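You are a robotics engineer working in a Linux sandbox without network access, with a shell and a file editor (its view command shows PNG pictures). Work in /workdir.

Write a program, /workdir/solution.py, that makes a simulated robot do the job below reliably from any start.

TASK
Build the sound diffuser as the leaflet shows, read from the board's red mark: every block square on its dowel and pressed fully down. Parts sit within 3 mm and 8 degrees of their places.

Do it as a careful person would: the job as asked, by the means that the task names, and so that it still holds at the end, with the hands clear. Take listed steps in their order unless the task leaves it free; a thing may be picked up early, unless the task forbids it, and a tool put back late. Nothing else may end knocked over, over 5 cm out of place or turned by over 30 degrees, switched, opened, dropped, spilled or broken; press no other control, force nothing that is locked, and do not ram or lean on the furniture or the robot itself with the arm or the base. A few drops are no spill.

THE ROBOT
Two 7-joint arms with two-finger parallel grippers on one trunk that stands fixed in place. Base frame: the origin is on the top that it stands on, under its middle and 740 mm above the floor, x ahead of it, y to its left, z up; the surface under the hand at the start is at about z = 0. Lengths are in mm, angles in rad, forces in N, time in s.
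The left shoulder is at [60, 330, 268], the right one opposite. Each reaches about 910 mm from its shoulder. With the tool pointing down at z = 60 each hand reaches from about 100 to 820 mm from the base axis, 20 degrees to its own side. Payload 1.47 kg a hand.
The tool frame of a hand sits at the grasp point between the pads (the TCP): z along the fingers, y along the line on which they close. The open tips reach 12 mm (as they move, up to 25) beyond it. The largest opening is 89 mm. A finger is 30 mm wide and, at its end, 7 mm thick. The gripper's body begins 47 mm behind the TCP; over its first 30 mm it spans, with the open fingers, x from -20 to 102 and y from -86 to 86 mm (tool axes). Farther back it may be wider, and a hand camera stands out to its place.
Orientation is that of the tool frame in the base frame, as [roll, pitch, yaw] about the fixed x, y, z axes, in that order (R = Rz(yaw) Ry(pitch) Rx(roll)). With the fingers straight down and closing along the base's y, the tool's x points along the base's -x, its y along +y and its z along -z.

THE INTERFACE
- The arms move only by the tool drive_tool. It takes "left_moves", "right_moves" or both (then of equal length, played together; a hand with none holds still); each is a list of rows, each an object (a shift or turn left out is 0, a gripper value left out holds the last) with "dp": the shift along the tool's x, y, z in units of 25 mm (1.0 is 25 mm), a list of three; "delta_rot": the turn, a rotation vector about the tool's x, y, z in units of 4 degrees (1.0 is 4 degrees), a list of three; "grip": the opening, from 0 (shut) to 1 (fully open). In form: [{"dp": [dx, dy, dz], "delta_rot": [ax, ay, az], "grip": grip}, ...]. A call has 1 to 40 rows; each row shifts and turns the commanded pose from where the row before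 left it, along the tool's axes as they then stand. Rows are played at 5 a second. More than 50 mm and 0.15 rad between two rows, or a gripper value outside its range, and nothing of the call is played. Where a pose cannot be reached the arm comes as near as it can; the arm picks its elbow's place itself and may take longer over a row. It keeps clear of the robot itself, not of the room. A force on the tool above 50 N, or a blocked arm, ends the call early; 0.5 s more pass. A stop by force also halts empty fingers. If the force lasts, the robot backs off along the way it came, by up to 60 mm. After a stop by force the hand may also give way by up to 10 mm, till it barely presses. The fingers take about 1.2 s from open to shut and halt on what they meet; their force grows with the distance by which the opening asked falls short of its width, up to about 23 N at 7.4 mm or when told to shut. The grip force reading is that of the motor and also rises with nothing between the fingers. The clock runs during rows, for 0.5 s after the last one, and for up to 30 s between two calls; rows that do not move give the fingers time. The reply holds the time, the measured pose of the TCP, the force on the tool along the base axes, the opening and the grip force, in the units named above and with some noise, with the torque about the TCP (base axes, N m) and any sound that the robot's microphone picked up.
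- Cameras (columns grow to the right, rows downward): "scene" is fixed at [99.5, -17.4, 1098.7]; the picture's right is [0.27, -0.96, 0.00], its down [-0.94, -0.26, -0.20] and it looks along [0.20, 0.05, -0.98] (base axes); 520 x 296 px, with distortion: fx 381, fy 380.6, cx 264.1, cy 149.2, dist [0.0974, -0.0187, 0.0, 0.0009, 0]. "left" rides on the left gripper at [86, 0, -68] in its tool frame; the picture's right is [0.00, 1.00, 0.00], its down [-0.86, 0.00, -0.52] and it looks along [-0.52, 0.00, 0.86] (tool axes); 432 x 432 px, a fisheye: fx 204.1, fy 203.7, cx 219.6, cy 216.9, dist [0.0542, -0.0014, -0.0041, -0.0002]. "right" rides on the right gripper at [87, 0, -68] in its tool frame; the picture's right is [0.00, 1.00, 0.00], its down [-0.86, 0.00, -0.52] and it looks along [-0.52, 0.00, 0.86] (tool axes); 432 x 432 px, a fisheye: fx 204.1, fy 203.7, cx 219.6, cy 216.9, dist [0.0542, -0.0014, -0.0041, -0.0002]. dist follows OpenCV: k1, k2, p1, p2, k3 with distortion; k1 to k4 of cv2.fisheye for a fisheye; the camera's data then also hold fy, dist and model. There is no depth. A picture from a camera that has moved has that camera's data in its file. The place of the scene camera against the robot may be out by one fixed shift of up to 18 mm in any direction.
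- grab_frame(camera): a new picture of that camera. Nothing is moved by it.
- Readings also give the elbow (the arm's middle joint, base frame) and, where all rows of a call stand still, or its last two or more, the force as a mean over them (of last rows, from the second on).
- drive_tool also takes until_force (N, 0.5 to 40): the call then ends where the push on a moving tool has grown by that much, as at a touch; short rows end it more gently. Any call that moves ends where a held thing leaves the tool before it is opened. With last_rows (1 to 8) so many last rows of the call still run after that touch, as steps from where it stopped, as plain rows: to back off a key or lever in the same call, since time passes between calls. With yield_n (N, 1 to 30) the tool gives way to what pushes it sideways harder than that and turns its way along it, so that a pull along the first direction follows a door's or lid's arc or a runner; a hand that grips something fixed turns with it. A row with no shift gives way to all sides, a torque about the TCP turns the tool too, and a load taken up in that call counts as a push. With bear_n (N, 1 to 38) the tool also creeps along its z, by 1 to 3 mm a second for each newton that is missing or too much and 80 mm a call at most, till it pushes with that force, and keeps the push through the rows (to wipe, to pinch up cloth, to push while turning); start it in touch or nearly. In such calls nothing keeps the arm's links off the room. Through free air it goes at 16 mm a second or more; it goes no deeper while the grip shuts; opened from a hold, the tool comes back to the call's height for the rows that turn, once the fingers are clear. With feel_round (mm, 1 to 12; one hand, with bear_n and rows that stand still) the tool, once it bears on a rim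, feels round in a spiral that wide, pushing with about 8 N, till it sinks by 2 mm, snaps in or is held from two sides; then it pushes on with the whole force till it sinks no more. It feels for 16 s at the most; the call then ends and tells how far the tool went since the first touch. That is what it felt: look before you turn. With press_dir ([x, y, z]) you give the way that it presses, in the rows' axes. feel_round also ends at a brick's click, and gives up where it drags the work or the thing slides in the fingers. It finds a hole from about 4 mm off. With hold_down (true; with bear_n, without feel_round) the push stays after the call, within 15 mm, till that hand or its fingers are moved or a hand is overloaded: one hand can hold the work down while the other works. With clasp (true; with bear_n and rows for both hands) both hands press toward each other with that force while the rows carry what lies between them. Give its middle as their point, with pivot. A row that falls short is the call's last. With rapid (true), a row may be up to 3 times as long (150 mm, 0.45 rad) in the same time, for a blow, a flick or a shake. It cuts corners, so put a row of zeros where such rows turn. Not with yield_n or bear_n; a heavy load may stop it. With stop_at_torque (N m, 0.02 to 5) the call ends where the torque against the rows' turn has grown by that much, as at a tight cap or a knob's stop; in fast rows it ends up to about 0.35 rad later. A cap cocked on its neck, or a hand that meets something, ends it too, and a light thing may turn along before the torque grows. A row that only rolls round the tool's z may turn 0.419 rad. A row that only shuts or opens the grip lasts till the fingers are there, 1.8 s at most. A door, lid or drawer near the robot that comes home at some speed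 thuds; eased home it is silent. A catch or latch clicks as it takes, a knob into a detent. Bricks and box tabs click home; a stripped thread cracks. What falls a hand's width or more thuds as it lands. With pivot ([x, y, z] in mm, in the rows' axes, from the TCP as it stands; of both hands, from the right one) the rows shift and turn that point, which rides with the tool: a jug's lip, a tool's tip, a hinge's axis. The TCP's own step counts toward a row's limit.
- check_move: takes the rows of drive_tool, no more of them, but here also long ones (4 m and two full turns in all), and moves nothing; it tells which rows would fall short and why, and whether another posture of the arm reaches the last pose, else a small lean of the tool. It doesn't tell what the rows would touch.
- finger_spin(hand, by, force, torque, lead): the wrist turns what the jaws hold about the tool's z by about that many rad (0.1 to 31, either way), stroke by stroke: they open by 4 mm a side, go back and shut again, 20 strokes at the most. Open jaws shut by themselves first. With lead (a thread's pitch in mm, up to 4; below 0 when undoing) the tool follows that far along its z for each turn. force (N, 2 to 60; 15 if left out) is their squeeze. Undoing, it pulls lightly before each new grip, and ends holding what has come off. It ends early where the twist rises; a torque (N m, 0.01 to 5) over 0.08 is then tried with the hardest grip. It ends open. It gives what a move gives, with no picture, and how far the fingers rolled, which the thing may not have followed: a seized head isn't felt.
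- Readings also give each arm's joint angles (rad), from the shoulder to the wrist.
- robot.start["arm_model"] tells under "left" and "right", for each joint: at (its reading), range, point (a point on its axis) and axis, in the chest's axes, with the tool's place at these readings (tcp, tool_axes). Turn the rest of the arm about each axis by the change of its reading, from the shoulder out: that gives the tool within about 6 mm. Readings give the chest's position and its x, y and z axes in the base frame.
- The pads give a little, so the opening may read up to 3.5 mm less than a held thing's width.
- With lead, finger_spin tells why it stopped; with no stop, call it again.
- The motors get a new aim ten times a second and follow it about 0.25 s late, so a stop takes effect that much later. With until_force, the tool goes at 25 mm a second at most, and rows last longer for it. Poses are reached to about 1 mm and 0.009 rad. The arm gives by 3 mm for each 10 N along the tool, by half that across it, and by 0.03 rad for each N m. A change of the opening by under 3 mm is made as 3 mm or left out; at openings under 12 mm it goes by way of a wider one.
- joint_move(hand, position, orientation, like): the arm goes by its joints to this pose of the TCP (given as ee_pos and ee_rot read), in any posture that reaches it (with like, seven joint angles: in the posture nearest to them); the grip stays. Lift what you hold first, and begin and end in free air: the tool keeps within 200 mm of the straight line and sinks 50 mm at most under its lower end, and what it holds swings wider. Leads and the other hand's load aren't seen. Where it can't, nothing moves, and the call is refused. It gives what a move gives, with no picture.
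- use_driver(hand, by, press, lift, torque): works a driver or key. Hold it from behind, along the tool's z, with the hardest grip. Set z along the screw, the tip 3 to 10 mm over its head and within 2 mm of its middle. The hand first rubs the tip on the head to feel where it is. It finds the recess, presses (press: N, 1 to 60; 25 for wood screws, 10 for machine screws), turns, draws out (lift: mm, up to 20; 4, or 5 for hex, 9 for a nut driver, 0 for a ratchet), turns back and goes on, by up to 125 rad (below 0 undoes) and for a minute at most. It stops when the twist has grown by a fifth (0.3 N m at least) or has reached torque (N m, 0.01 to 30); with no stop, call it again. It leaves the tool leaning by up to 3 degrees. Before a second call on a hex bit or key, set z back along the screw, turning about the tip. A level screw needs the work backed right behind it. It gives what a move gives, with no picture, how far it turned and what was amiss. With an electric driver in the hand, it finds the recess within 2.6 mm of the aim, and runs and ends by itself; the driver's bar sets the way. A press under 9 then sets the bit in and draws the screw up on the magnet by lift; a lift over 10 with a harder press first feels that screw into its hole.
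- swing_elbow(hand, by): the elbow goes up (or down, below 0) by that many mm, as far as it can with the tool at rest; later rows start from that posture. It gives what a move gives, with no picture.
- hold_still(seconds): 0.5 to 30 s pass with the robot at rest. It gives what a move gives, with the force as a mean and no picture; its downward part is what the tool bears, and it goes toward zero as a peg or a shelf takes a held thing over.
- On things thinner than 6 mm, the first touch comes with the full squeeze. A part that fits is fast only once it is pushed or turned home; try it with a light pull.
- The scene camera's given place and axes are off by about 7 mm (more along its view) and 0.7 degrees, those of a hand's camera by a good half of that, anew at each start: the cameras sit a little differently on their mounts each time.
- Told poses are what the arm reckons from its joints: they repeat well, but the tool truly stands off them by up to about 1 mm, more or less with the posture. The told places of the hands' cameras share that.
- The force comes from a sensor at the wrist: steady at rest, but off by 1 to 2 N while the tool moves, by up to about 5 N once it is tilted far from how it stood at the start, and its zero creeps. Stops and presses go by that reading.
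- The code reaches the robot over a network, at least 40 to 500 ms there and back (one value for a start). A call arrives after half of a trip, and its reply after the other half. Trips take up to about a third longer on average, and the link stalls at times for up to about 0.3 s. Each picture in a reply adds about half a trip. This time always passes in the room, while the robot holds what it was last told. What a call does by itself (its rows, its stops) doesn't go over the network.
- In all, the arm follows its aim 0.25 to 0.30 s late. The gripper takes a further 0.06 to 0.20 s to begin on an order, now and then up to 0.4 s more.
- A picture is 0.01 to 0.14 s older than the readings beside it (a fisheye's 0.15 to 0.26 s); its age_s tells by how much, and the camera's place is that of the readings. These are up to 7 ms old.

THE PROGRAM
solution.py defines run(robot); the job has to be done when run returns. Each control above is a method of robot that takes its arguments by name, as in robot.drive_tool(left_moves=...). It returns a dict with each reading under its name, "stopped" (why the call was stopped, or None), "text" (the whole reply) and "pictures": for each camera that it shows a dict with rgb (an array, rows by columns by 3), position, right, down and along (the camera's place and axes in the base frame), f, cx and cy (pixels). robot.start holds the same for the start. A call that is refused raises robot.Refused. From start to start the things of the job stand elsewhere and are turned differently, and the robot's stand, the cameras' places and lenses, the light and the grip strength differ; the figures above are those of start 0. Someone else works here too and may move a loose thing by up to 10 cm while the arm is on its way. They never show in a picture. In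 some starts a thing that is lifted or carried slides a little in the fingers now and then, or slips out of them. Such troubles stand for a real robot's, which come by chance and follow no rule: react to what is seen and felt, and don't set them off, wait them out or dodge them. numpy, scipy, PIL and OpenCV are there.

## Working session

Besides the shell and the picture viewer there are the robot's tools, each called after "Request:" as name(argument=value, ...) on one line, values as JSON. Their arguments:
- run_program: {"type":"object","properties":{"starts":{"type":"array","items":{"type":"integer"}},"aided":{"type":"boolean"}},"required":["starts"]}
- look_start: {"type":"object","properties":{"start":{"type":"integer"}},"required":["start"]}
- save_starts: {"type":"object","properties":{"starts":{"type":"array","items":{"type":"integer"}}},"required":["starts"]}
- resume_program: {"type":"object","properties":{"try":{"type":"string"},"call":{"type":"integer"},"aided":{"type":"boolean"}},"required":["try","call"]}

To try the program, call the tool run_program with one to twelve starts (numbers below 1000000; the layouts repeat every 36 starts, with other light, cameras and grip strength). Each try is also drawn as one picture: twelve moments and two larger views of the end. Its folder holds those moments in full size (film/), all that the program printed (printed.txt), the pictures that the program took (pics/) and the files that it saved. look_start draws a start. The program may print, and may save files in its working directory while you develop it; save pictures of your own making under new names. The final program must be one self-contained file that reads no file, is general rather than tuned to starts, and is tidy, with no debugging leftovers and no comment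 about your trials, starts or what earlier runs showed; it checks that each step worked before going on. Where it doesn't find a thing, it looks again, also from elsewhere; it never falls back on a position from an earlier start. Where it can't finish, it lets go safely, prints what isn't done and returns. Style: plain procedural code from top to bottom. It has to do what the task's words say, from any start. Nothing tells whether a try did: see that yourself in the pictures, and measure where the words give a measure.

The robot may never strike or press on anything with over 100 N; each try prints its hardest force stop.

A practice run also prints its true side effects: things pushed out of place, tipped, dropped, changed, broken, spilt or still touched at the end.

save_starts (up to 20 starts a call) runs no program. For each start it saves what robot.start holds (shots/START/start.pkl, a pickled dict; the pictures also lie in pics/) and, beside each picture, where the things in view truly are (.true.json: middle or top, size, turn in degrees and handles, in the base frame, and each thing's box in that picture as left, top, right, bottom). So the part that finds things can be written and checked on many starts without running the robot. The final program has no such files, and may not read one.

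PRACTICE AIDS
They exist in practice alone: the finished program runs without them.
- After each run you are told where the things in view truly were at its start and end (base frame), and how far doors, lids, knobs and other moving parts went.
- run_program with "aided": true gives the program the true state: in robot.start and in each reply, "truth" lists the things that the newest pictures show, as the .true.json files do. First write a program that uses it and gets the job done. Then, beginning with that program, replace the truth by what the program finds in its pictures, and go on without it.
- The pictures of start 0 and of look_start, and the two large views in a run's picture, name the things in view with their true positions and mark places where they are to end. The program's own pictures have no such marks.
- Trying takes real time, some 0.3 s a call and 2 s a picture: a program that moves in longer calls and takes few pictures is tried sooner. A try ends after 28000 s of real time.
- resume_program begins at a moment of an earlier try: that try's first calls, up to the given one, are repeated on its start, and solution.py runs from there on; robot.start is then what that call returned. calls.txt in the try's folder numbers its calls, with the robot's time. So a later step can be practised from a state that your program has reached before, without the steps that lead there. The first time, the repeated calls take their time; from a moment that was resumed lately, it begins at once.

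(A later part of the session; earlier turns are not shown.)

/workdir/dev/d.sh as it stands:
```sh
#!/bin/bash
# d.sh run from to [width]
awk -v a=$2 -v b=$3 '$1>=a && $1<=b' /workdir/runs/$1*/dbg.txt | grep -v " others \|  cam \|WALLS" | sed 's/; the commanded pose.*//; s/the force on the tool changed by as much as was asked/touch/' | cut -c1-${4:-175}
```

```bash
cd /workdir; cat src/p8* src/p9*
```

```text
# ---------------------------------------------------------------- taking stock

STATIONS = [(320, -340, -135), (440, -330, -60), (440, -170, 60), (260, -110, 150), (380, -280, 150)]
SURE = 0.25  # the certainty from which a block needs no closer look


def placed(job):
    return [block for block in job["blocks"] if block["dowel"] is not None]


def loose(job):
    return [block for block in job["blocks"] if block["dowel"] is None]


def neighbours(job, block, reach):
    """The loose blocks within this distance, the nearest first."""
    near = [other for other in all_but(block, loose(job)) if overlap(block, other) > -reach]
    return sorted(near, key=lambda other: -overlap(block, other))


def missing(job, colour):
    return 5 - sum(block["colour"] == colour for block in job["blocks"] + [job["held"]] if block)


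def assembly(job):
    """The board and the blocks on it as one thing."""
    board, edges = job["board"], [job["board"]["edges"]]
    for block in placed(job):
        edges.append(block["edges"].copy())
        edges[-1][:, 0] += DOWELS[block["dowel"]] + [0, 0, block["half"][2]]
    return dict(board, edges=np.vstack(edges))


def put_board(job, pose):
    """Notes a new pose of the board, which takes its blocks along."""
    change = pose @ inv(job["board"]["pose"])
    for thing in [job["board"]] + placed(job):
        thing["pose"] = change @ thing["pose"]


def fit_board(job, views, reaches):
    for reach in reaches:
        whole = assembly(job)
        fit([whole], views, job["blocks"], LEVEL, [reach])
        put_board(job, whole["pose"])
    return support(assembly(job), views, job["blocks"])[0]


def note_walls(job, views):
    """Puts the walls where the table is seen to end. Returns the y of the right one."""
    back, right = table_ends(views)
    arm = robot_shape("right", joints(job, "right"), OPENING)
    back, right = max(back - 15, (arm[:, 0] + arm[:, 3]).max()), min(right + 15, (arm[:, 1] - arm[:, 3]).min())
    job["room"] = room_boxes(back, right)
    job["rest"] = {hand: rest_posture(job, hand) for hand in HANDS}
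    #: dbg("WALLS", back, right)
    return right


def look_round(job):
    """Pictures of the whole table from both hands, each time from other places."""
    aside = shift(*35 * np.sin(job["surveys"] * np.array([2.0, 4.5])))
    job["surveys"] += 1
    views = []
    for hand in (job["busy"], OTHER[job["busy"]]):
        for x, y, yaw in STATIONS[::1 if joints(job, hand)[6] > 0 else -1]:
            pose = aside @ pointing_down(x, y, 320, np.radians(yaw))
            views += look_from(job, hand, MIRROR[hand] @ pose @ MIRROR[hand])
    right = note_walls(job, views)
    if right < -700:
        for x, y, yaw in ((420, right + 340, -80), (250, right + 300, -150)):
            views += look_from(job, "right", aside @ pointing_down(x, y, 320, np.radians(yaw)))
        note_walls(job, views)
    return views


def look_closely(job, block):
    """Pictures of a block from all round, first towards one of its ends."""
    (x, y, z), axis = block["pose"][:3, 3], block["pose"][:3, 2]
    views = []
    for hand in sorted(HANDS, key=lambda h: abs(norm(BASES[HANDS.index(h)] - [x, y]) - 430)):
        for quarter in QUARTER_TURNS if len(views) < 3 else []:
            pose = pointing_down(x, y, 200 + z / 2, np.arctan2(axis[1], axis[0]))
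            views += look_from(job, hand, pose @ quarter @ shift(50 + block["half"][2]))
    return views


def note_blocks(job, views, found, least):
    for block in found:
        if block["certainty"] > least and missing(job, block["colour"]):
            job["blocks"].append(with_hole_below(block, views, things(job)))


def note_fallen_blocks(job, views, colour):
    """Goes near to the likeliest places of the missing blocks of this colour."""
    for guess in find_fallen(views, colour, things(job), job["room"])[:missing(job, colour) + 2]:
        if missing(job, colour):
            close = look_closely(job, guess) + views
            found = [fit_fallen(close, colour, guess["pose"][:3, 3], things(job)), guess]
            near = nearest_views(close, guess["pose"][:3, 3], 4)
            #: dbg("GUESS", colour, guess["pose"][:3, 3], guess["pose"][:3, 2], guess["certainty"])
            fit([guess], near, things(job), ANYHOW)
            guess["certainty"] = certainty(guess, near, things(job))
            #: for b in found: dbg("FALLEN", len(close) - len(views), b["pose"][:3, 3], b["pose"][:3, 2], b["certainty"], hole_darkness(b, close, things(job)), hole_darkness(dict(b, pose=b["pose"] @ turn("x", np.pi)), close, things(job)), dbg_true(b, np.eye(4)))
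            note_blocks(job, close, surest(found, things(job)), SURE / 2)


def note_clutter(job, views):
    ground = TABLE.reshape(-1, 3)
    ground = ground[(ground[:, 0] > 0) & (norm(ground - job["board"]["pose"][:3, 3], axis=1) < 700)]
    ground = ground[(box_distances(job["room"][1:], ground).min(0) > 5) & (cdist(BASES, ground[:, :2]).min(0) > 90)]
    job["clutter"] = KDTree(find_clutter(views, things(job), ground))


def take_stock(job):
    """Finds the board, the leaflet, the loose blocks and the clutter; the first time it also reads the leaflet."""
    views = look_round(job)
    cameras = list(job["cameras"].values())
    job["blocks"] = placed(job)
    if not job["board"] or fit_board(job, nearest_views(views, job["board"]["pose"][:3, 3], 4), (5, 3, 2)) < 0.6:
        board = find_by_mark(views, new_board(), [])
        require(board, "the board isn't to be seen")
        job["board"] = job["board"] or board
        put_board(job, board["pose"])
    if not job["pattern"]:
        known = [job["board"]] + [b for b in find_standing(views, "teal", [job["board"]]) if b["certainty"] > 0.05]
        fit(known[:6], views, known, ON_TABLE, (8, 8, 5, 3, 2), cameras)
    leaflet = find_by_mark(views, new_leaflet(), placed(job))
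    require(leaflet or job["pattern"], "the leaflet isn't to be seen")
    if leaflet:
        job["fixtures"] = TRUNK + [box(leaflet["pose"] @ shift(z=-90), 212, 152, 90)]
    for colour in HEIGHTS:
        note_blocks(job, views, find_standing(views, colour, things(job)), SURE)
    if not job["pattern"]:
        known = [job["board"]] + job["blocks"]
        fit(known, views, known, ON_TABLE, (3, 2, 1.5, 1.5), cameras)
        job["pattern"] = read_pattern(views, leaflet, known)
        require(job["pattern"], "the leaflet can't be read")
    note_clutter(job, views)
    #: dbg_stock(job, views)
    for colour in HEIGHTS:
        if missing(job, colour):
            note_fallen_blocks(job, views, colour)
            note_clutter(job, views)


# ---------------------------------------------------------------- handling a block

TOUCH, FEEL, PRESSES = 4, 9, (26, 36)  # forces, in N


def holds_block(job, hand):
    return abs(job["reading"][hand + "_opening"] - WIDTH + 1) < 3


def let_go(job, hand):
    """Opens the fingers and notes where the block stands."""
    block, job["held"] = job["held"], None
    block["pose"] = hand_pose(job, hand) @ inv(job["grip"])
    job["blocks"].append(block)
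    set_opening(job, hand, OPENING)


def confirm(job, block, views):
    """Measures the block anew, and checks that it and its neighbours are still there."""
    #: before = block["pose"].copy()
    fit([block], views, things(job), ON_TABLE, (4, 3, 2, 1.5))
    share, count = support(block, views, things(job))
    #: dbg("refit", block["colour"], block["pose"][:2, 3], "d", block["pose"][:2, 3] - before[:2, 3], np.degrees(yaw_of(inv(before) @ block["pose"])), "support", share, count, "true", dbg_true(block, views[0]["tool"]))
    require(share > 0.45 or count < 8, f"the {block['colour']} block isn't where it was")
    for other in neighbours(job, block, 90):
        seen, rest = dict(other), all_but(other, things(job))
        fit([seen], views, rest, ON_TABLE, (4, 3, 2))
        share, count = support(seen, views, rest)
        #: dbg("others", other["colour"], share, count)
        require(share > 0.25 or count < 50, f"a {other['colour']} block isn't where it was")


def reach_for(job, plan):
    """Brings the open fingers round the block. Tells whether the arm could get there."""
    hand, block, grip = plan["hand"], plan["block"], plan["grip"]
    take_turn(job, hand)
    set_opening(job, hand, OPENING)
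    if not travel(job, hand, plan["pick"]["empty"]):
        return False
    rows = rows_between(hand_pose(job, hand), block["pose"] @ grip, 10)
    if "fall short" in job["robot"].check_move(**{hand + "_moves": rows})["text"]:
        return False
    for height in (GRIP_DEPTH + 15, 0):
        confirm(job, block, [look(job, hand)])
        require(move(job, hand, [raised(block["pose"] @ grip, height)], until_force=TOUCH),
                "the hand met something on its way down")
    return norm((inv(block["pose"] @ grip) @ hand_pose(job, hand))[:3, 3]) < 3


def lift(job, plan):
    """Grips the block and tries it with a light pull. Tells whether it came up rather than being fast on a dowel."""
    hand, block = plan["hand"], plan["block"]
    unloaded = job["reading"][hand + "_contact_force"][2]
    set_opening(job, hand, 0)
    #: dbg("closed", job["reading"][hand + "_opening"], job["reading"][hand + "_contact_force"])
    require(holds_block(job, hand), f"the fingers missed the {block['colour']} block")
    x, _, z = (inv(block["pose"] @ plan["grip"]) @ hand_pose(job, hand))[:3, 3]
    job.update(held=block, holder=hand, grip=plan["grip"] @ shift(x, 0, z), blocks=all_but(block, job["blocks"]))
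    block["moves"] += 1
    goal = shift(z=7) @ hand_pose(job, hand)
    move(job, hand, [goal], 2, until_force=TOUCH)
    #: dbg("PULL", (goal - hand_pose(job, hand))[2, 3], unloaded - job["reading"][hand + "_contact_force"][2])
    if (goal - hand_pose(job, hand))[2, 3] > 4 or unloaded - job["reading"][hand + "_contact_force"][2] > 2.5:
        seats = [k for k in free_dowels(job, block["colour"]) if norm((seat(job, block, k) - block["pose"])[:3, 3]) < 4]
        gripped = holds_block(job, hand)
        let_go(job, hand)
        require(gripped and seats, f"the {block['colour']} block didn't come up")
        block.update(dowel=seats[0], pose=seat(job, block, seats[0]), fast=True)
    rise(job, hand)
    return not block["fast"]


def measure_grip(job, hand):
    """Takes a picture and finds in it how the held block sits in the fingers."""
    view = look(job, hand)
    require(holds_block(job, hand), f"the {job['held']['colour']} block slipped from the fingers")
    views = [dict(view, tool=np.eye(4), open=np.ones_like(view["open"]))]
    found = []
    for slip, swing in itertools.product((0, 3, 6, 10, 15, 20), (0, 0.1, -0.1, 0.22, -0.22)):
        if not found or found[0][0] < 0.8:
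            slide = shift(*[0, 0, 12] - slip * view["tool"][2, :3]) @ turn("y", swing) @ shift(z=-12)
            block = dict(job["held"], pose=slide @ inv(job["grip"]))
            fit([block], views, [], IN_FINGERS)
            found.append((support(block, views, [])[0] - 0.004 * norm((job["grip"] @ block["pose"])[:3, 3]), block))
    block = max(found, key=lambda entry: entry[0])[1]
    #: dbg("grip", "d", block["pose"][:3, 3] - inv(job["grip"])[:3, 3], np.degrees(rotvec(block["pose"] @ job["grip"])), support(block, views, []), len(found))
    job["grip"] = inv(block["pose"])
    #: job["held"]["pose"] = view["tool"] @ block["pose"]
    return view


def sight(job, view):
    """Measures the board anew in a picture from close above."""
    #: board = job["board"]; before = board["pose"].copy()
    share = fit_board(job, [view], (6, 4, 3, 2, 1.5))
    #: dbg("board d", board["pose"][:3, 3] - before[:3, 3], np.degrees(yaw_of(inv(before) @ board["pose"])), share, "true block", job["held"] and dbg_true(job["held"], view["tool"]), "board", dbg_true(board, view["tool"]))
    require(share > 0.4, "the board isn't where it was")


def way_in(job, dowel):
    """Shifts from a block's seat that lead down past its neighbours' upper edges with a little room."""
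    away = {DOWEL_LENGTH: np.zeros(2)}
    for block in placed(job):
        step, height = (DOWELS[dowel] - DOWELS[block["dowel"]])[:2] / 38, HEIGHTS[block["colour"]]
        if norm(step) < 1.5:
            away[height] = away.get(height, 0) + step / norm(step) ** 2
    return [shift(*0.6 * np.clip(away[height], -1, 1), height + over)
            for height in sorted(away, reverse=True) for over in (4, -4)] + [shift(z=-4)]


def thread_on(job, hand, goal, way):
    """Lowers the held block along the way to its goal on the board. Tells whether it got down onto its dowel.

    Where it comes to rest on a rim, the hand first gives way sideways, and then feels round.
    """
    board = job["board"]["pose"]
    move(job, hand, [board @ step @ goal @ job["grip"] for step in way], until_force=TOUCH)
    deepest, stalls = np.inf, 0
    while stalls < 2:
        require(holds_block(job, hand), f"the {job['held']['colour']} block slipped from the fingers")
        height = (inv(board @ goal) @ hand_pose(job, hand) @ inv(job["grip"]))[2, 3]
        #: dbg("INSERT", job["held"]["colour"], stalls, "off", (hand_pose(job, hand) - board @ goal @ job["grip"])[:3, 3] @ turn("z", yaw_of(hand_pose(job, hand)))[:3, :3], np.degrees(rotvec(hand_pose(job, hand) @ inv(board @ goal @ job["grip"]))), [s[2, 3] - 4 for s in way[:-1:2]])
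        if height < 4:
            return True
        deepest, stalls = (height, 0) if height < deepest - 1.5 else (deepest, stalls + 1)
        if stalls < 2:
            bear_down(job, hand, FEEL, **({"feel_round": 3} if stalls else {"yield_n": 1}))
    return False


def press_home(job, hand, block):
    """Checks that the block is square on its dowel, and presses on its top with shut fingers till it snaps home.

    The arm gives way outward under a push, so the stroke slants towards its base.
    """
    pose = hand_pose(job, hand)
    tips = put(pose, lattice((-14, 0, 14), [0], [tip_reach(0)]))
    to_top = shift(*[0, 0, block["half"][2]] - tips[tips[:, 2] < tips[:, 2].min() + 2].mean(0)) @ pose
    inward = BASES[HANDS.index(hand)] - pose[:2, 3]
    stroke = np.array([*0.45 * inward / norm(inward), -1])
    over = shift(*block["pose"][:3, 3] - 8 * stroke) @ to_top
    for _ in range(2):
        if hand_pose(job, hand)[2, 3] < over[2, 3] - 3:
            move(job, hand, [shift(z=(over - pose)[2, 3]) @ pose])
    views, seen = [look(job, hand)], dict(block)
    sight(job, views[0])
    fit([seen], views, all_but(block, job["blocks"]), LEVEL)
    off = inv(block["pose"]) @ seen["pose"]
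    #: dbg("SEATED", block["colour"], "snaps", job["snaps"], off[:3, 3], np.degrees(yaw_of(off)), support(seen, views, [b for b in job["blocks"] if b is not block]), "true", dbg_true(block, np.eye(4)))
    if job["snaps"] or norm(off[:3, 3]) > 6 or abs(yaw_of(off)) > np.radians(min(1 + block["moves"], 6)):
        return
    set_opening(job, hand, 0)
    require(job["reading"][hand + "_opening"] < 5, "the fingers didn't shut over the block")
    for force in PRESSES:
        if not job["snaps"]:
            goals = [shift(*block["pose"][:3, 3] + depth * stroke) @ to_top for depth in (-5, 24)]
            move(job, hand, goals, 2.5, until_force=force)
    #: dbg("PRESSED", force, job["snaps"], (hand_pose(job, hand) - shift(*block["pose"][:3, 3]) @ to_top)[:3, 3])


def set_on_dowel(job, hand, place):
    block, board = job["held"], job["board"]
    goal = inv(board["pose"]) @ place["goal"]
    way = way_in(job, place["dowel"])
    sight(job, measure_grip(job, hand))
    job["snaps"] = 0
    for _ in range(3):
        above = board["pose"] @ shift(z=5) @ way[0] @ goal @ job["grip"]
        require(move(job, hand, [above], until_force=2 * TOUCH), "the hand met something over the board")
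        sight(job, measure_grip(job, hand))
        if thread_on(job, hand, goal, way):
            break
    else:
        raise RuntimeError(f"the {block['colour']} block doesn't go onto its dowel")
    let_go(job, hand)
    put_board(job, shift(*(block["pose"] - board["pose"] @ goal)[:2, 3]) @ board["pose"])
    block.update(dowel=place["dowel"], pose=board["pose"] @ goal)
    press_home(job, hand, block)
    block["fast"] = job["snaps"] > 0


def set_on_table(job, hand, place):
    measure_grip(job, hand)
    block, goal = job["held"], place["goal"] @ job["grip"]
    move(job, hand, [shift(z=height) @ goal for height in (5, -4)], until_force=TOUCH)
    require(hand_pose(job, hand)[2, 3] < goal[2, 3] + 5, f"the {block['colour']} block didn't reach the table")
    let_go(job, hand)
    block["pose"] = place["goal"]


def carry(job, hand, place):
    """Takes the held block to the place and leaves it there."""
    require(travel(job, hand, place["loaded"]), f"there is no free way for the {job['held']['colour']} block")
    #: dbg_drop(job, hand, place)
    if place["dowel"] is None:
        set_on_table(job, hand, place)
    else:
        set_on_dowel(job, hand, place)
    rise(job, hand)


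def back_off(job):
    """Lifts the hands clear, with open fingers unless they hold a block."""
    job["reading"] = job["robot"].hold_still(seconds=1)
    if job["held"] and not holds_block(job, job["holder"]):
        job["held"] = None
    for hand in HANDS:
        if not is_loaded(job, hand):
            set_opening(job, hand, max(OPENING, job["reading"][hand + "_opening"]))
        rise(job, hand)


def set_aside(job):
    """Sets the held block on a free part of the table."""
    hand, block = job["holder"], job["held"]
    block["moves"] += 1
    take_turn(job, hand)
    world = surroundings(job, hand, joints(job, OTHER[hand]))
    goals = standing_goals(job, block) + lying_goals(job, block)
    places = plan_setting_down(world, hand, block, job["grip"], goals)
    require(places, f"there is no room to set the {block['colour']} block down")
    carry(job, hand, min(places, key=lambda place: place["cost"]))


# ---------------------------------------------------------------- the job

HANDY = 7  # the cost up to which a block goes to its dowel without being set down for a better grip
PATIENCE = 30  # steps without a further block in place; one that fails counts as three


def cheapest(job, blocks, goals_for, limit=np.inf):
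    best = None
    for block in blocks:
        best = plan_move(job, block, goals_for(job, block), best["cost"] if best else limit) or best
    return best


def in_the_way(job, block, limit):
    """A list with a neighbour that has to go before the block can be moved under the limit; else it is empty."""
    for other in neighbours(job, block, 130):
        job = dict(job, blocks=all_but(other, job["blocks"]))
        if cheapest(job, [block], standing_goals, limit):
            return [other]
    return []


def possible_moves(job):
    """What may be done next, in the order of preference; None stands for a move that can't be made.

    Blocks that are loose on the board come first. One that is hard to take, or has fallen, is set upright
    on the table before it goes to its dowel, and one that is hemmed in has its neighbours moved away.
    """
    colour = next(colour for colour in HEIGHTS if free_dowels(job, colour))
    over_board = box(job["board"]["pose"], 105, 90, 300)
    blocks = [b for b in loose(job) if overlap(b, over_board) > 0] or [b for b in loose(job) if b["colour"] == colour]
    due = [b for b in blocks if b["colour"] == colour]
    yield cheapest(job, due, dowel_goals, HANDY)
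    yield cheapest(job, [b for b in due if b["moves"]], dowel_goals)
    aside = cheapest(job, blocks, standing_goals)
    limit = aside["cost"] - 2 if aside else np.inf
    for block in blocks if limit > HANDY - 2 else []:
        yield cheapest(job, in_the_way(job, block, limit), distant_goals, limit)
    yield aside
    yield cheapest(job, due, dowel_goals)
    yield cheapest(job, [b for b in blocks if not upright(b)], lying_goals)
    yield cheapest(job, [other for b in blocks for other in neighbours(job, b, 75)], distant_goals)


def take_step(job):
    """Moves one block."""
    for block in placed(job):
        if not block["fast"]:
            block["dowel"] = None
    plan = next(filter(None, possible_moves(job)), None)
    require(plan, "no block that is due can be taken")
    hand = plan["hand"]
    #: dbg("PLAN", plan["block"]["colour"], plan["block"]["pose"][:3, 3], hand, np.degrees(lean(plan["block"]["pose"] @ plan["grip"])), plan["grip"][:3, 3], "cost", plan["cost"], "to", plan["place"]["dowel"], plan["place"]["goal"][:3, 3])
    job["failed"][hand].append(plan["block"]["pose"] @ plan["grip"])
    if reach_for(job, plan) and lift(job, plan):
        job["failed"][hand].pop()
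        carry(job, hand, plan["place"])
    else:
        #: print("note: not taken", plan["block"]["colour"], plan["block"]["fast"])
        rise(job, hand)


def done(job):
    return sum(block["fast"] for block in job["blocks"])


def inspect(job):
    """Looks at the finished diffuser from all round; a block that isn't seen in its place no longer counts."""
    views = look_closely(job, job["board"])
    fit_board(job, views, (4, 3, 2, 1.5))
    for block in placed(job):
        share, count = support(block, views, job["blocks"])
        #: dbg("INSPECT", len(views), block["colour"], block["dowel"], share, count)
        block["fast"] = share > 0.1 or count < 30


def withdraw(job):
    """Lets go of what is still held, and moves both arms away from the work."""
    back_off(job)
    if job["held"]:
        set_aside(job)
    for hand in (OTHER[job["busy"]], job["busy"]):
        take_turn(job, hand)


def report(job):
    if done(job) == len(DOWELS):
        print("The diffuser is built: each block is pressed home on its dowel.")
    for colour in HEIGHTS:
        count = 5 - sum(block["fast"] and block["colour"] == colour for block in job["blocks"])
        if count:
            print(f"Not done: {count} of the {colour} blocks.")


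def run(robot):
    job = {"robot": robot, "reading": robot.start, "busy": "right", "held": None, "holder": None, "grip": None,
           "aim": {hand: told_pose(robot.start, hand) for hand in HANDS}, "failed": {hand: [] for hand in HANDS},
           "cameras": {hand: {"mount": MOUNT, "zoom": 1.0} for hand in HANDS},
           "snaps": 0, "surveys": 0, "fixtures": TRUNK, "clutter": KDTree(np.zeros((0, 3))),
           "board": None, "blocks": [], "pattern": None}
    note_walls(job, [look(job, hand) for hand in HANDS])
    #: DEV["job"] = job
    up_to_date, patience, most = False, PATIENCE, 0
    while done(job) < len(DOWELS) and patience > 0:
        try:
            if not up_to_date:
                back_off(job)
                take_stock(job)
            up_to_date = not job["held"]
            if job["held"]:
                set_aside(job)
            else:
                take_step(job)
            if done(job) == len(DOWELS):
                inspect(job)
        except (RuntimeError, robot.Refused) as trouble:
            print("Setback:", trouble)
            up_to_date, patience = False, patience - 2
        patience, most = (PATIENCE, done(job)) if done(job) > most else (patience - 1, most)
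    for _ in range(3):
        try:
            withdraw(job)
            break
        except (RuntimeError, robot.Refused) as trouble:
            print("Setback:", trouble)
    report(job)
```

```bash
cd /workdir; ls runs | tail -8; dev/d.sh 022_start100 100 140 200 | head -50
```

```text
021_start90
021_start92
022_start100
022_start101
022_start94
022_start96
022_start97
022_start98
101 p25 156s travel left [269.01 545.21 380.00] [-0.80 -0.58 0.00 2.13 0.00 1.59 0.00] dq 0.03 None
102 p25 160s travel right [411.83 -314.21 320.00] [0.04 -0.43 0.00 2.19 0.00 1.38 -2.57] dq 0.03 None
105 p26 163s travel right [291.83 -144.21 320.00] [0.31 -0.65 0.26 2.33 0.16 1.45 -2.12] dq 0.02 None
108 p27 168s travel right [471.83 -204.21 320.00] [0.30 -0.17 -0.00 1.96 -0.00 1.35 -0.75] dq 0.02 None
111 p28 172s travel right [471.83 -364.21 320.00] [-0.08 -0.22 0.00 2.01 -0.00 1.35 0.96] dq 0.03 None
114 p29 176s travel right [351.83 -374.21 320.00] [-0.15 -0.63 0.00 2.34 0.00 1.44 2.21] dq 0.03 None
116 p30 177s STOCK 10 board [296.13 60.81] 82.59 placed 1 blocks 19 clutter 34938
116 p30 177s     ((beige 375 386 0.36) (beige 374 -340 0.35) (beige 452 -264 0.31) (teal 345 255 0.55) (teal 277 225 0.52) (teal 168 -220 0.52) (teal 451 119 0.51) (teal 452 183 0.29) (brown 132 160 0
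117 p30 186s travel right [336.32 -446.83 380.00] [-0.40 -0.58 0.00 2.13 0.00 1.59 0.00] dq 0.01 None
118 p30 189s travel left [426.48 225.37 300.24] [-0.28 -0.38 0.53 2.16 0.08 1.32 1.35] dq 0.01 None
119 p30 191s travel left [167.53 -95.46 209.54] [0.21 -0.17 1.07 2.18 0.18 1.05 2.69] dq 0.02 None
122 p31 195s travel left [227.93 -164.75 209.54] [1.24 0.19 0.00 1.86 0.00 1.09 1.18] dq 0.04 None
125 p32 199s travel left [471.40 237.71 316.32] [0.20 -0.20 0.02 2.00 -0.00 1.34 0.59] dq 0.01 None
126 p32 202s travel left [269.01 545.21 380.00] [-0.80 -0.58 0.00 2.13 0.00 1.59 0.00] dq 0.03 None
127 p32 205s travel right [256.99 -283.67 523.70] [1.43 -0.27 -0.29 1.88 -0.96 2.71 -0.08] dq 0.06 None
128 p32 207s travel right [166.04 -237.53 176.93] [2.48 -0.73 -1.22 2.56 -0.50 1.98 0.79] dq 0.10 None
129 p32 209s travel right [167.53 -95.46 209.54] [2.57 -1.56 -0.87 2.61 -0.94 1.89 0.65] dq 0.10 None
131 p33 210s NO ROUTE right [2.49 -1.46 -0.87 2.62 -0.90 1.79 0.58] [0.06 -1.04 0.58 2.75 0.50 1.38 0.34]
131 p33 210s GUESS beige [163.09 -160.31 19.08] [0.07 0.99 -0.10] 0.29
131 p33 210s FALLEN 3 [163.49 -158.30 19.45] [-0.11 -0.99 0.05] 0.32 0.32 0.15 [-0.51 -0.30 0.45]
131 p33 210s FALLEN 3 [162.98 -160.15 19.71] [0.09 0.99 -0.13] 0.28 0.15 0.31 [-1.02 -2.15 0.71]
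131 p33 210s PLAN beige [374.43 -340.47 15.00] right 0.00 [0.00 0.00 19.27] cost 0.19 to 10 [272.33 63.90 35.75]
132 p33 214s NO ROUTE right [2.49 -1.46 -0.88 2.62 -0.90 1.79 0.58] [-0.03 -0.47 -0.00 2.66 -0.00 0.95 -0.25]
132 p33 214s PRINT note: not taken beige False
132 p33 214s PLAN beige [374.43 -340.47 15.00] right 0.00 [-0.00 0.00 19.27] cost 0.31 to 10 [272.33 63.90 35.75]
132 p33 214s NO ROUTE right [2.49 -1.46 -0.88 2.62 -0.90 1.79 0.58] [-0.03 -0.47 -0.00 2.66 -0.00 0.95 -1.82]
132 p33 214s PRINT note: not taken beige False
132 p33 214s PLAN beige [374.43 -340.47 15.00] right 0.00 [0.00 -0.00 19.27] cost 0.35 to 10 [272.33 63.90 35.75]
132 p33 214s NO ROUTE right [2.49 -1.46 -0.88 2.62 -0.90 1.79 0.58] [-0.03 -0.47 -0.00 2.66 -0.00 0.95 1.32]
132 p33 214s PRINT note: not taken beige False
132 p33 214s PLAN beige [452.58 -264.97 15.00] right 0.00 [0.00 -0.00 19.27] cost 0.39 to 10 [272.33 63.90 35.75]
132 p33 214s NO ROUTE right [2.49 -1.46 -0.88 2.62 -0.90 1.79 0.58] [0.16 -0.17 -0.00 2.39 -0.00 0.91 1.07]
132 p33 214s PRINT note: not taken beige False
132 p33 214s PLAN beige [375.35 386.81 15.00] left 0.00 [-0.00 0.00 19.27] cost 0.50 to 7 [229.75 31.12 35.75]
132 p33 214s NO ROUTE right [2.49 -1.46 -0.88 2.62 -0.90 1.79 0.58] [-0.40 -0.58 0.00 2.13 0.00 1.59 0.00]
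132 p33 214s PRINT Setback: the right arm can't make way
133 p33 219s NO ROUTE right [2.49 -1.46 -0.88 2.62 -0.90 1.79 0.58] [0.02 -0.86 0.00 2.46 0.00 1.54 2.38]
133 p33 219s NO ROUTE right [2.49 -1.46 -0.88 2.62 -0.90 1.79 0.58] [0.04 -0.43 0.00 2.19 0.00 1.38 1.09]
133 p33 219s NO ROUTE right [2.49 -1.46 -0.88 2.62 -0.90 1.79 0.58] [-0.27 -0.36 0.61 2.07 0.21 1.38 -0.78]
133 p33 219s NO ROUTE right [2.49 -1.46 -0.88 2.62 -0.90 1.79 0.58] [-0.14 -0.93 0.66 2.30 0.52 1.64 -2.28]
133 p33 219s NO ROUTE right [2.49 -1.46 -0.88 2.62 -0.90 1.79 0.58] [-0.15 -0.64 0.27 2.32 0.16 1.45 -2.58]
133 p33 219s NO ROUTE right [2.49 -1.46 -0.88 2.62 -0.90 1.79 0.58] [-0.40 -0.58 0.00 2.13 0.00 1.59 0.00]
133 p33 219s PRINT Setback: the right arm can't make way
134 p33 222s NO ROUTE right [2.49 -1.46 -0.88 2.62 -0.90 1.79 0.58] [0.07 -0.79 0.00 2.43 -0.00 1.51 2.43]
134 p33 222s NO ROUTE right [2.49 -1.46 -0.88 2.62 -0.90 1.79 0.58] [-0.28 -0.38 0.29 2.14 0.11 1.37 1.02]
135 p33 224s travel right [195.09 -50.17 275.78] [2.38 -0.89 -0.91 2.26 -0.55 1.64 -0.07] dq 0.08 None
136 p33 226s travel right [211.66 51.89 322.04] [2.24 -0.72 -0.68 2.35 -0.89 1.22 0.17] dq 0.09 None
137 p33 228s travel right [430.22 -141.87 320.00] [1.24 -0.29 -0.67 2.00 -0.18 1.37 -0.42] dq 0.06 None
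139 p34 229s NO ROUTE right [1.18 -0.28 -0.61 2.01 -0.16 1.36 -0.43] [-0.14 -0.84 0.70 2.26 0.50 1.59 -2.24]
139 p34 229s NO ROUTE right [1.18 -0.28 -0.61 2.01 -0.16 1.36 -0.43] [-0.12 -0.57 0.28 2.27 0.15 1.42 -2.53]
```

```bash
cd /workdir; dev/d.sh 022_start94 574 590 230; echo; dev/d.sh 022_start94 1352 1364 230; echo;  dev/d.sh 022_start94 1408 1421 230
```

```text
576 p135 1097s travel left [368.79 213.23 303.86] [0.32 -0.51 0.03 2.30 0.01 1.35 1.22] dq 0.02 None
577 p135 1100s travel left [269.01 545.21 380.00] [-0.80 -0.58 0.00 2.13 0.00 1.59 0.00] dq 0.03 None
578 p135 1102s travel right [332.06 -161.88 303.04] [0.55 -0.55 0.00 2.33 0.00 1.36 0.27] dq 0.01 None
579 p135 1104s travel right [79.43 -9.83 225.87] [1.51 -0.51 0.00 2.53 -0.00 1.13 0.55] dq 0.04 None
582 p136 1110s travel right [106.41 -57.14 496.58] [2.60 -1.41 -0.13 2.53 -1.14 1.57 -1.32] dq 2.54 None
583 p136 1114s   text: the right forearm leant on something, up to 61 N | hardest press of base, trunk or arm so far: 59 N | stops so far: 1 | stopped (right hand): the arm was blocked (forearm on something outside)
583 p136 1114s travel right [-38.39 -177.59 225.87] [2.50 -1.18 -0.25 2.83 -0.23 1.48 -1.68] dq 1.95 stopped (right hand): the arm was blocked (forearm on something outside)
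583 p136 1114s PRINT Setback: the right arm stopped on its way: stopped (right hand): the arm was blocked (forearm on something outside)
585 p136 1118s   text: hardest press of base, trunk or arm so far: 59 N | stops so far: 1
585 p136 1118s travel right [328.45 12.29 603.10] [0.69 -0.77 0.10 2.33 -1.38 0.13 -1.23] dq 0.01 None
586 p136 1120s   text: hardest press of base, trunk or arm so far: 59 N | stops so far: 1
586 p136 1120s travel right [490.93 -207.30 389.78] [0.35 -0.57 0.08 2.40 -0.67 0.72 -2.38] dq 0.01 None
587 p136 1122s   text: hardest press of base, trunk or arm so far: 59 N | stops so far: 1
587 p136 1122s travel right [360.96 -297.05 320.00] [0.11 -0.60 0.00 2.32 -0.00 1.43 -2.51] dq 0.00 None
590 p137 1126s   text: hardest press of base, trunk or arm so far: 59 N | stops so far: 1
590 p137 1126s travel right [240.96 -127.05 320.00] [0.84 -0.72 0.00 2.39 -0.00 1.47 -1.78] dq 0.01 None

1354 p304 2633s   text: hardest press of base, trunk or arm so far: 59 N | stops so far: 1
1354 p304 2633s travel right [233.49 -175.13 287.70] [0.73 -0.88 0.00 2.56 0.00 1.46 0.59] dq 0.03 None
1357 p305 2637s   text: hardest press of base, trunk or arm so far: 59 N | stops so far: 1
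1357 p305 2637s travel right [334.42 -302.03 354.64] [1.09 -0.46 -0.54 2.04 -0.43 1.96 -0.05] dq 0.07 None
1358 p305 2639s   text: hardest press of base, trunk or arm so far: 59 N | stops so far: 1
1358 p305 2639s travel right [77.08 61.15 612.77] [2.06 -0.96 -0.38 2.26 -0.15 0.55 -0.50] dq 0.50 None
1359 p305 2642s   text: the right upper arm leant on something, up to 46 N | hardest press of base, trunk or arm so far: 59 N | stops so far: 2 | stopped (right hand): the arm was blocked (upper arm on something outside)
1359 p305 2642s travel right [30.39 -202.99 287.70] [2.59 -1.42 -0.30 2.67 -0.31 1.87 -0.83] dq 1.01 stopped (right hand): the arm was blocked (upper arm on something outside)
1359 p305 2642s PRINT Setback: the right arm stopped on its way: stopped (right hand): the arm was blocked (upper arm on something outside)
1361 p305 2646s   text: hardest press of base, trunk or arm so far: 59 N | stops so far: 2
1361 p305 2646s travel right [88.08 33.54 469.77] [1.59 -0.73 -0.01 2.17 -0.15 1.17 -1.66] dq 0.02 None
1362 p305 2648s   text: hardest press of base, trunk or arm so far: 59 N | stops so far: 2
1362 p305 2648s travel right [379.69 -304.25 320.00] [0.08 -0.54 0.00 2.28 -0.00 1.41 -2.54] dq 0.01 None

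1408 p320 2741s   text: hardest press of base, trunk or arm so far: 59 N | stops so far: 2
1408 p320 2741s travel left [224.05 -211.15 289.27] [1.28 0.31 0.00 1.47 0.00 1.36 1.39] dq 0.01 None
1411 p321 2745s   text: hardest press of base, trunk or arm so far: 59 N | stops so far: 2
1411 p321 2745s travel left [483.68 227.06 363.61] [0.24 -0.14 -0.00 1.80 0.00 1.48 0.69] dq 0.01 None
1412 p321 2748s   text: hardest press of base, trunk or arm so far: 59 N | stops so far: 2
1412 p321 2748s travel left [269.01 545.21 380.00] [-0.80 -0.58 0.00 2.13 0.00 1.59 0.00] dq 0.03 None
1413 p321 2750s   text: hardest press of base, trunk or arm so far: 59 N | stops so far: 2
1413 p321 2750s travel right [110.81 -120.66 289.27] [0.60 -1.09 0.43 2.56 0.38 1.62 -0.86] dq 0.03 None
1416 p322 2754s   text: hardest press of base, trunk or arm so far: 59 N | stops so far: 2
1416 p322 2754s travel right [224.05 -211.15 289.27] [0.27 -1.03 0.21 2.60 0.18 1.56 0.27] dq 0.00 None
1418 p323 2756s GUESS grey [122.19 -222.53 178.53] [0.11 -0.99 0.02] 0.10
1418 p323 2756s FALLEN 4 [87.58 -238.06 210.03] [0.03 0.00 1.00] 0.13 0.15 0.15 None
1418 p323 2756s FALLEN 4 [123.83 -226.03 179.86] [0.13 -0.99 0.05] 0.00 0.10 -0.03 None
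1418 p323 2756s PLAN brown [345.99 205.11 18.94] left 32.27 [-18.10 0.00 45.58] cost 10.09 to None [305.00 220.00 40.00]
1418 p323 2756s NO ROUTE right [0.28 -1.03 0.21 2.60 0.18 1.56 0.27] [-0.40 -0.58 0.00 2.13 0.00 1.59 0.00]
1418 p323 2756s PRINT Setback: the right arm can't make way
1419 p323 2761s NO ROUTE right [0.28 -1.03 0.21 2.60 0.18 1.56 0.27] [1.11 -0.44 -0.59 2.12 -0.24 1.40 -0.44]
1419 p323 2761s NO ROUTE right [0.28 -1.03 0.21 2.60 0.18 1.56 0.27] [2.35 -1.31 -0.68 2.32 -0.71 1.96 -0.79]
1419 p323 2761s NO ROUTE right [0.28 -1.03 0.21 2.60 0.18 1.56 0.27] [-0.40 -0.58 0.00 2.13 0.00 1.59 0.00]
1419 p323 2761s PRINT Setback: the right arm can't make way
1420 p323 2764s NO ROUTE right [0.28 -1.03 0.21 2.60 0.18 1.56 0.27] [2.52 -1.85 -0.35 2.12 -0.94 2.72 -2.21]
1420 p323 2764s NO ROUTE right [0.28 -1.03 0.21 2.60 0.18 1.56 0.27] [1.17 -0.43 -0.89 2.02 -0.33 1.41 1.42]
1420 p323 2764s NO ROUTE right [0.28 -1.03 0.21 2.60 0.18 1.56 0.27] [1.29 -0.15 -0.79 1.89 -0.11 1.36 -0.52]
1420 p323 2764s NO ROUTE right [0.28 -1.03 0.21 2.60 0.18 1.56 0.27] [1.21 -0.50 -0.29 2.23 -0.14 1.40 -1.64]
1420 p323 2764s NO ROUTE right [0.28 -1.03 0.21 2.60 0.18 1.56 0.27] [0.96 -0.51 -0.56 2.17 -0.27 1.42 -2.12]
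1420 p323 2764s NO ROUTE right [0.28 -1.03 0.21 2.60 0.18 1.56 0.27] [-0.40 -0.58 0.00 2.13 0.00 1.59 0.00]
1420 p323 2764s PRINT Setback: the right arm can't make way
1421 p323 2767s NO ROUTE right [0.28 -1.03 0.21 2.60 0.18 1.56 0.27] [1.24 -0.27 -0.73 1.98 -0.18 1.37 -0.49]
1421 p323 2767s NO ROUTE right [0.28 -1.03 0.21 2.60 0.18 1.56 0.27] [1.21 -0.62 -0.28 2.30 -0.16 1.44 -1.62]
1421 p323 2767s NO ROUTE right [0.28 -1.03 0.21 2.60 0.18 1.56 0.27] [-0.40 -0.58 0.00 2.13 0.00 1.59 0.00]
1421 p323 2767s PRINT Setback: the right arm can't make way
```

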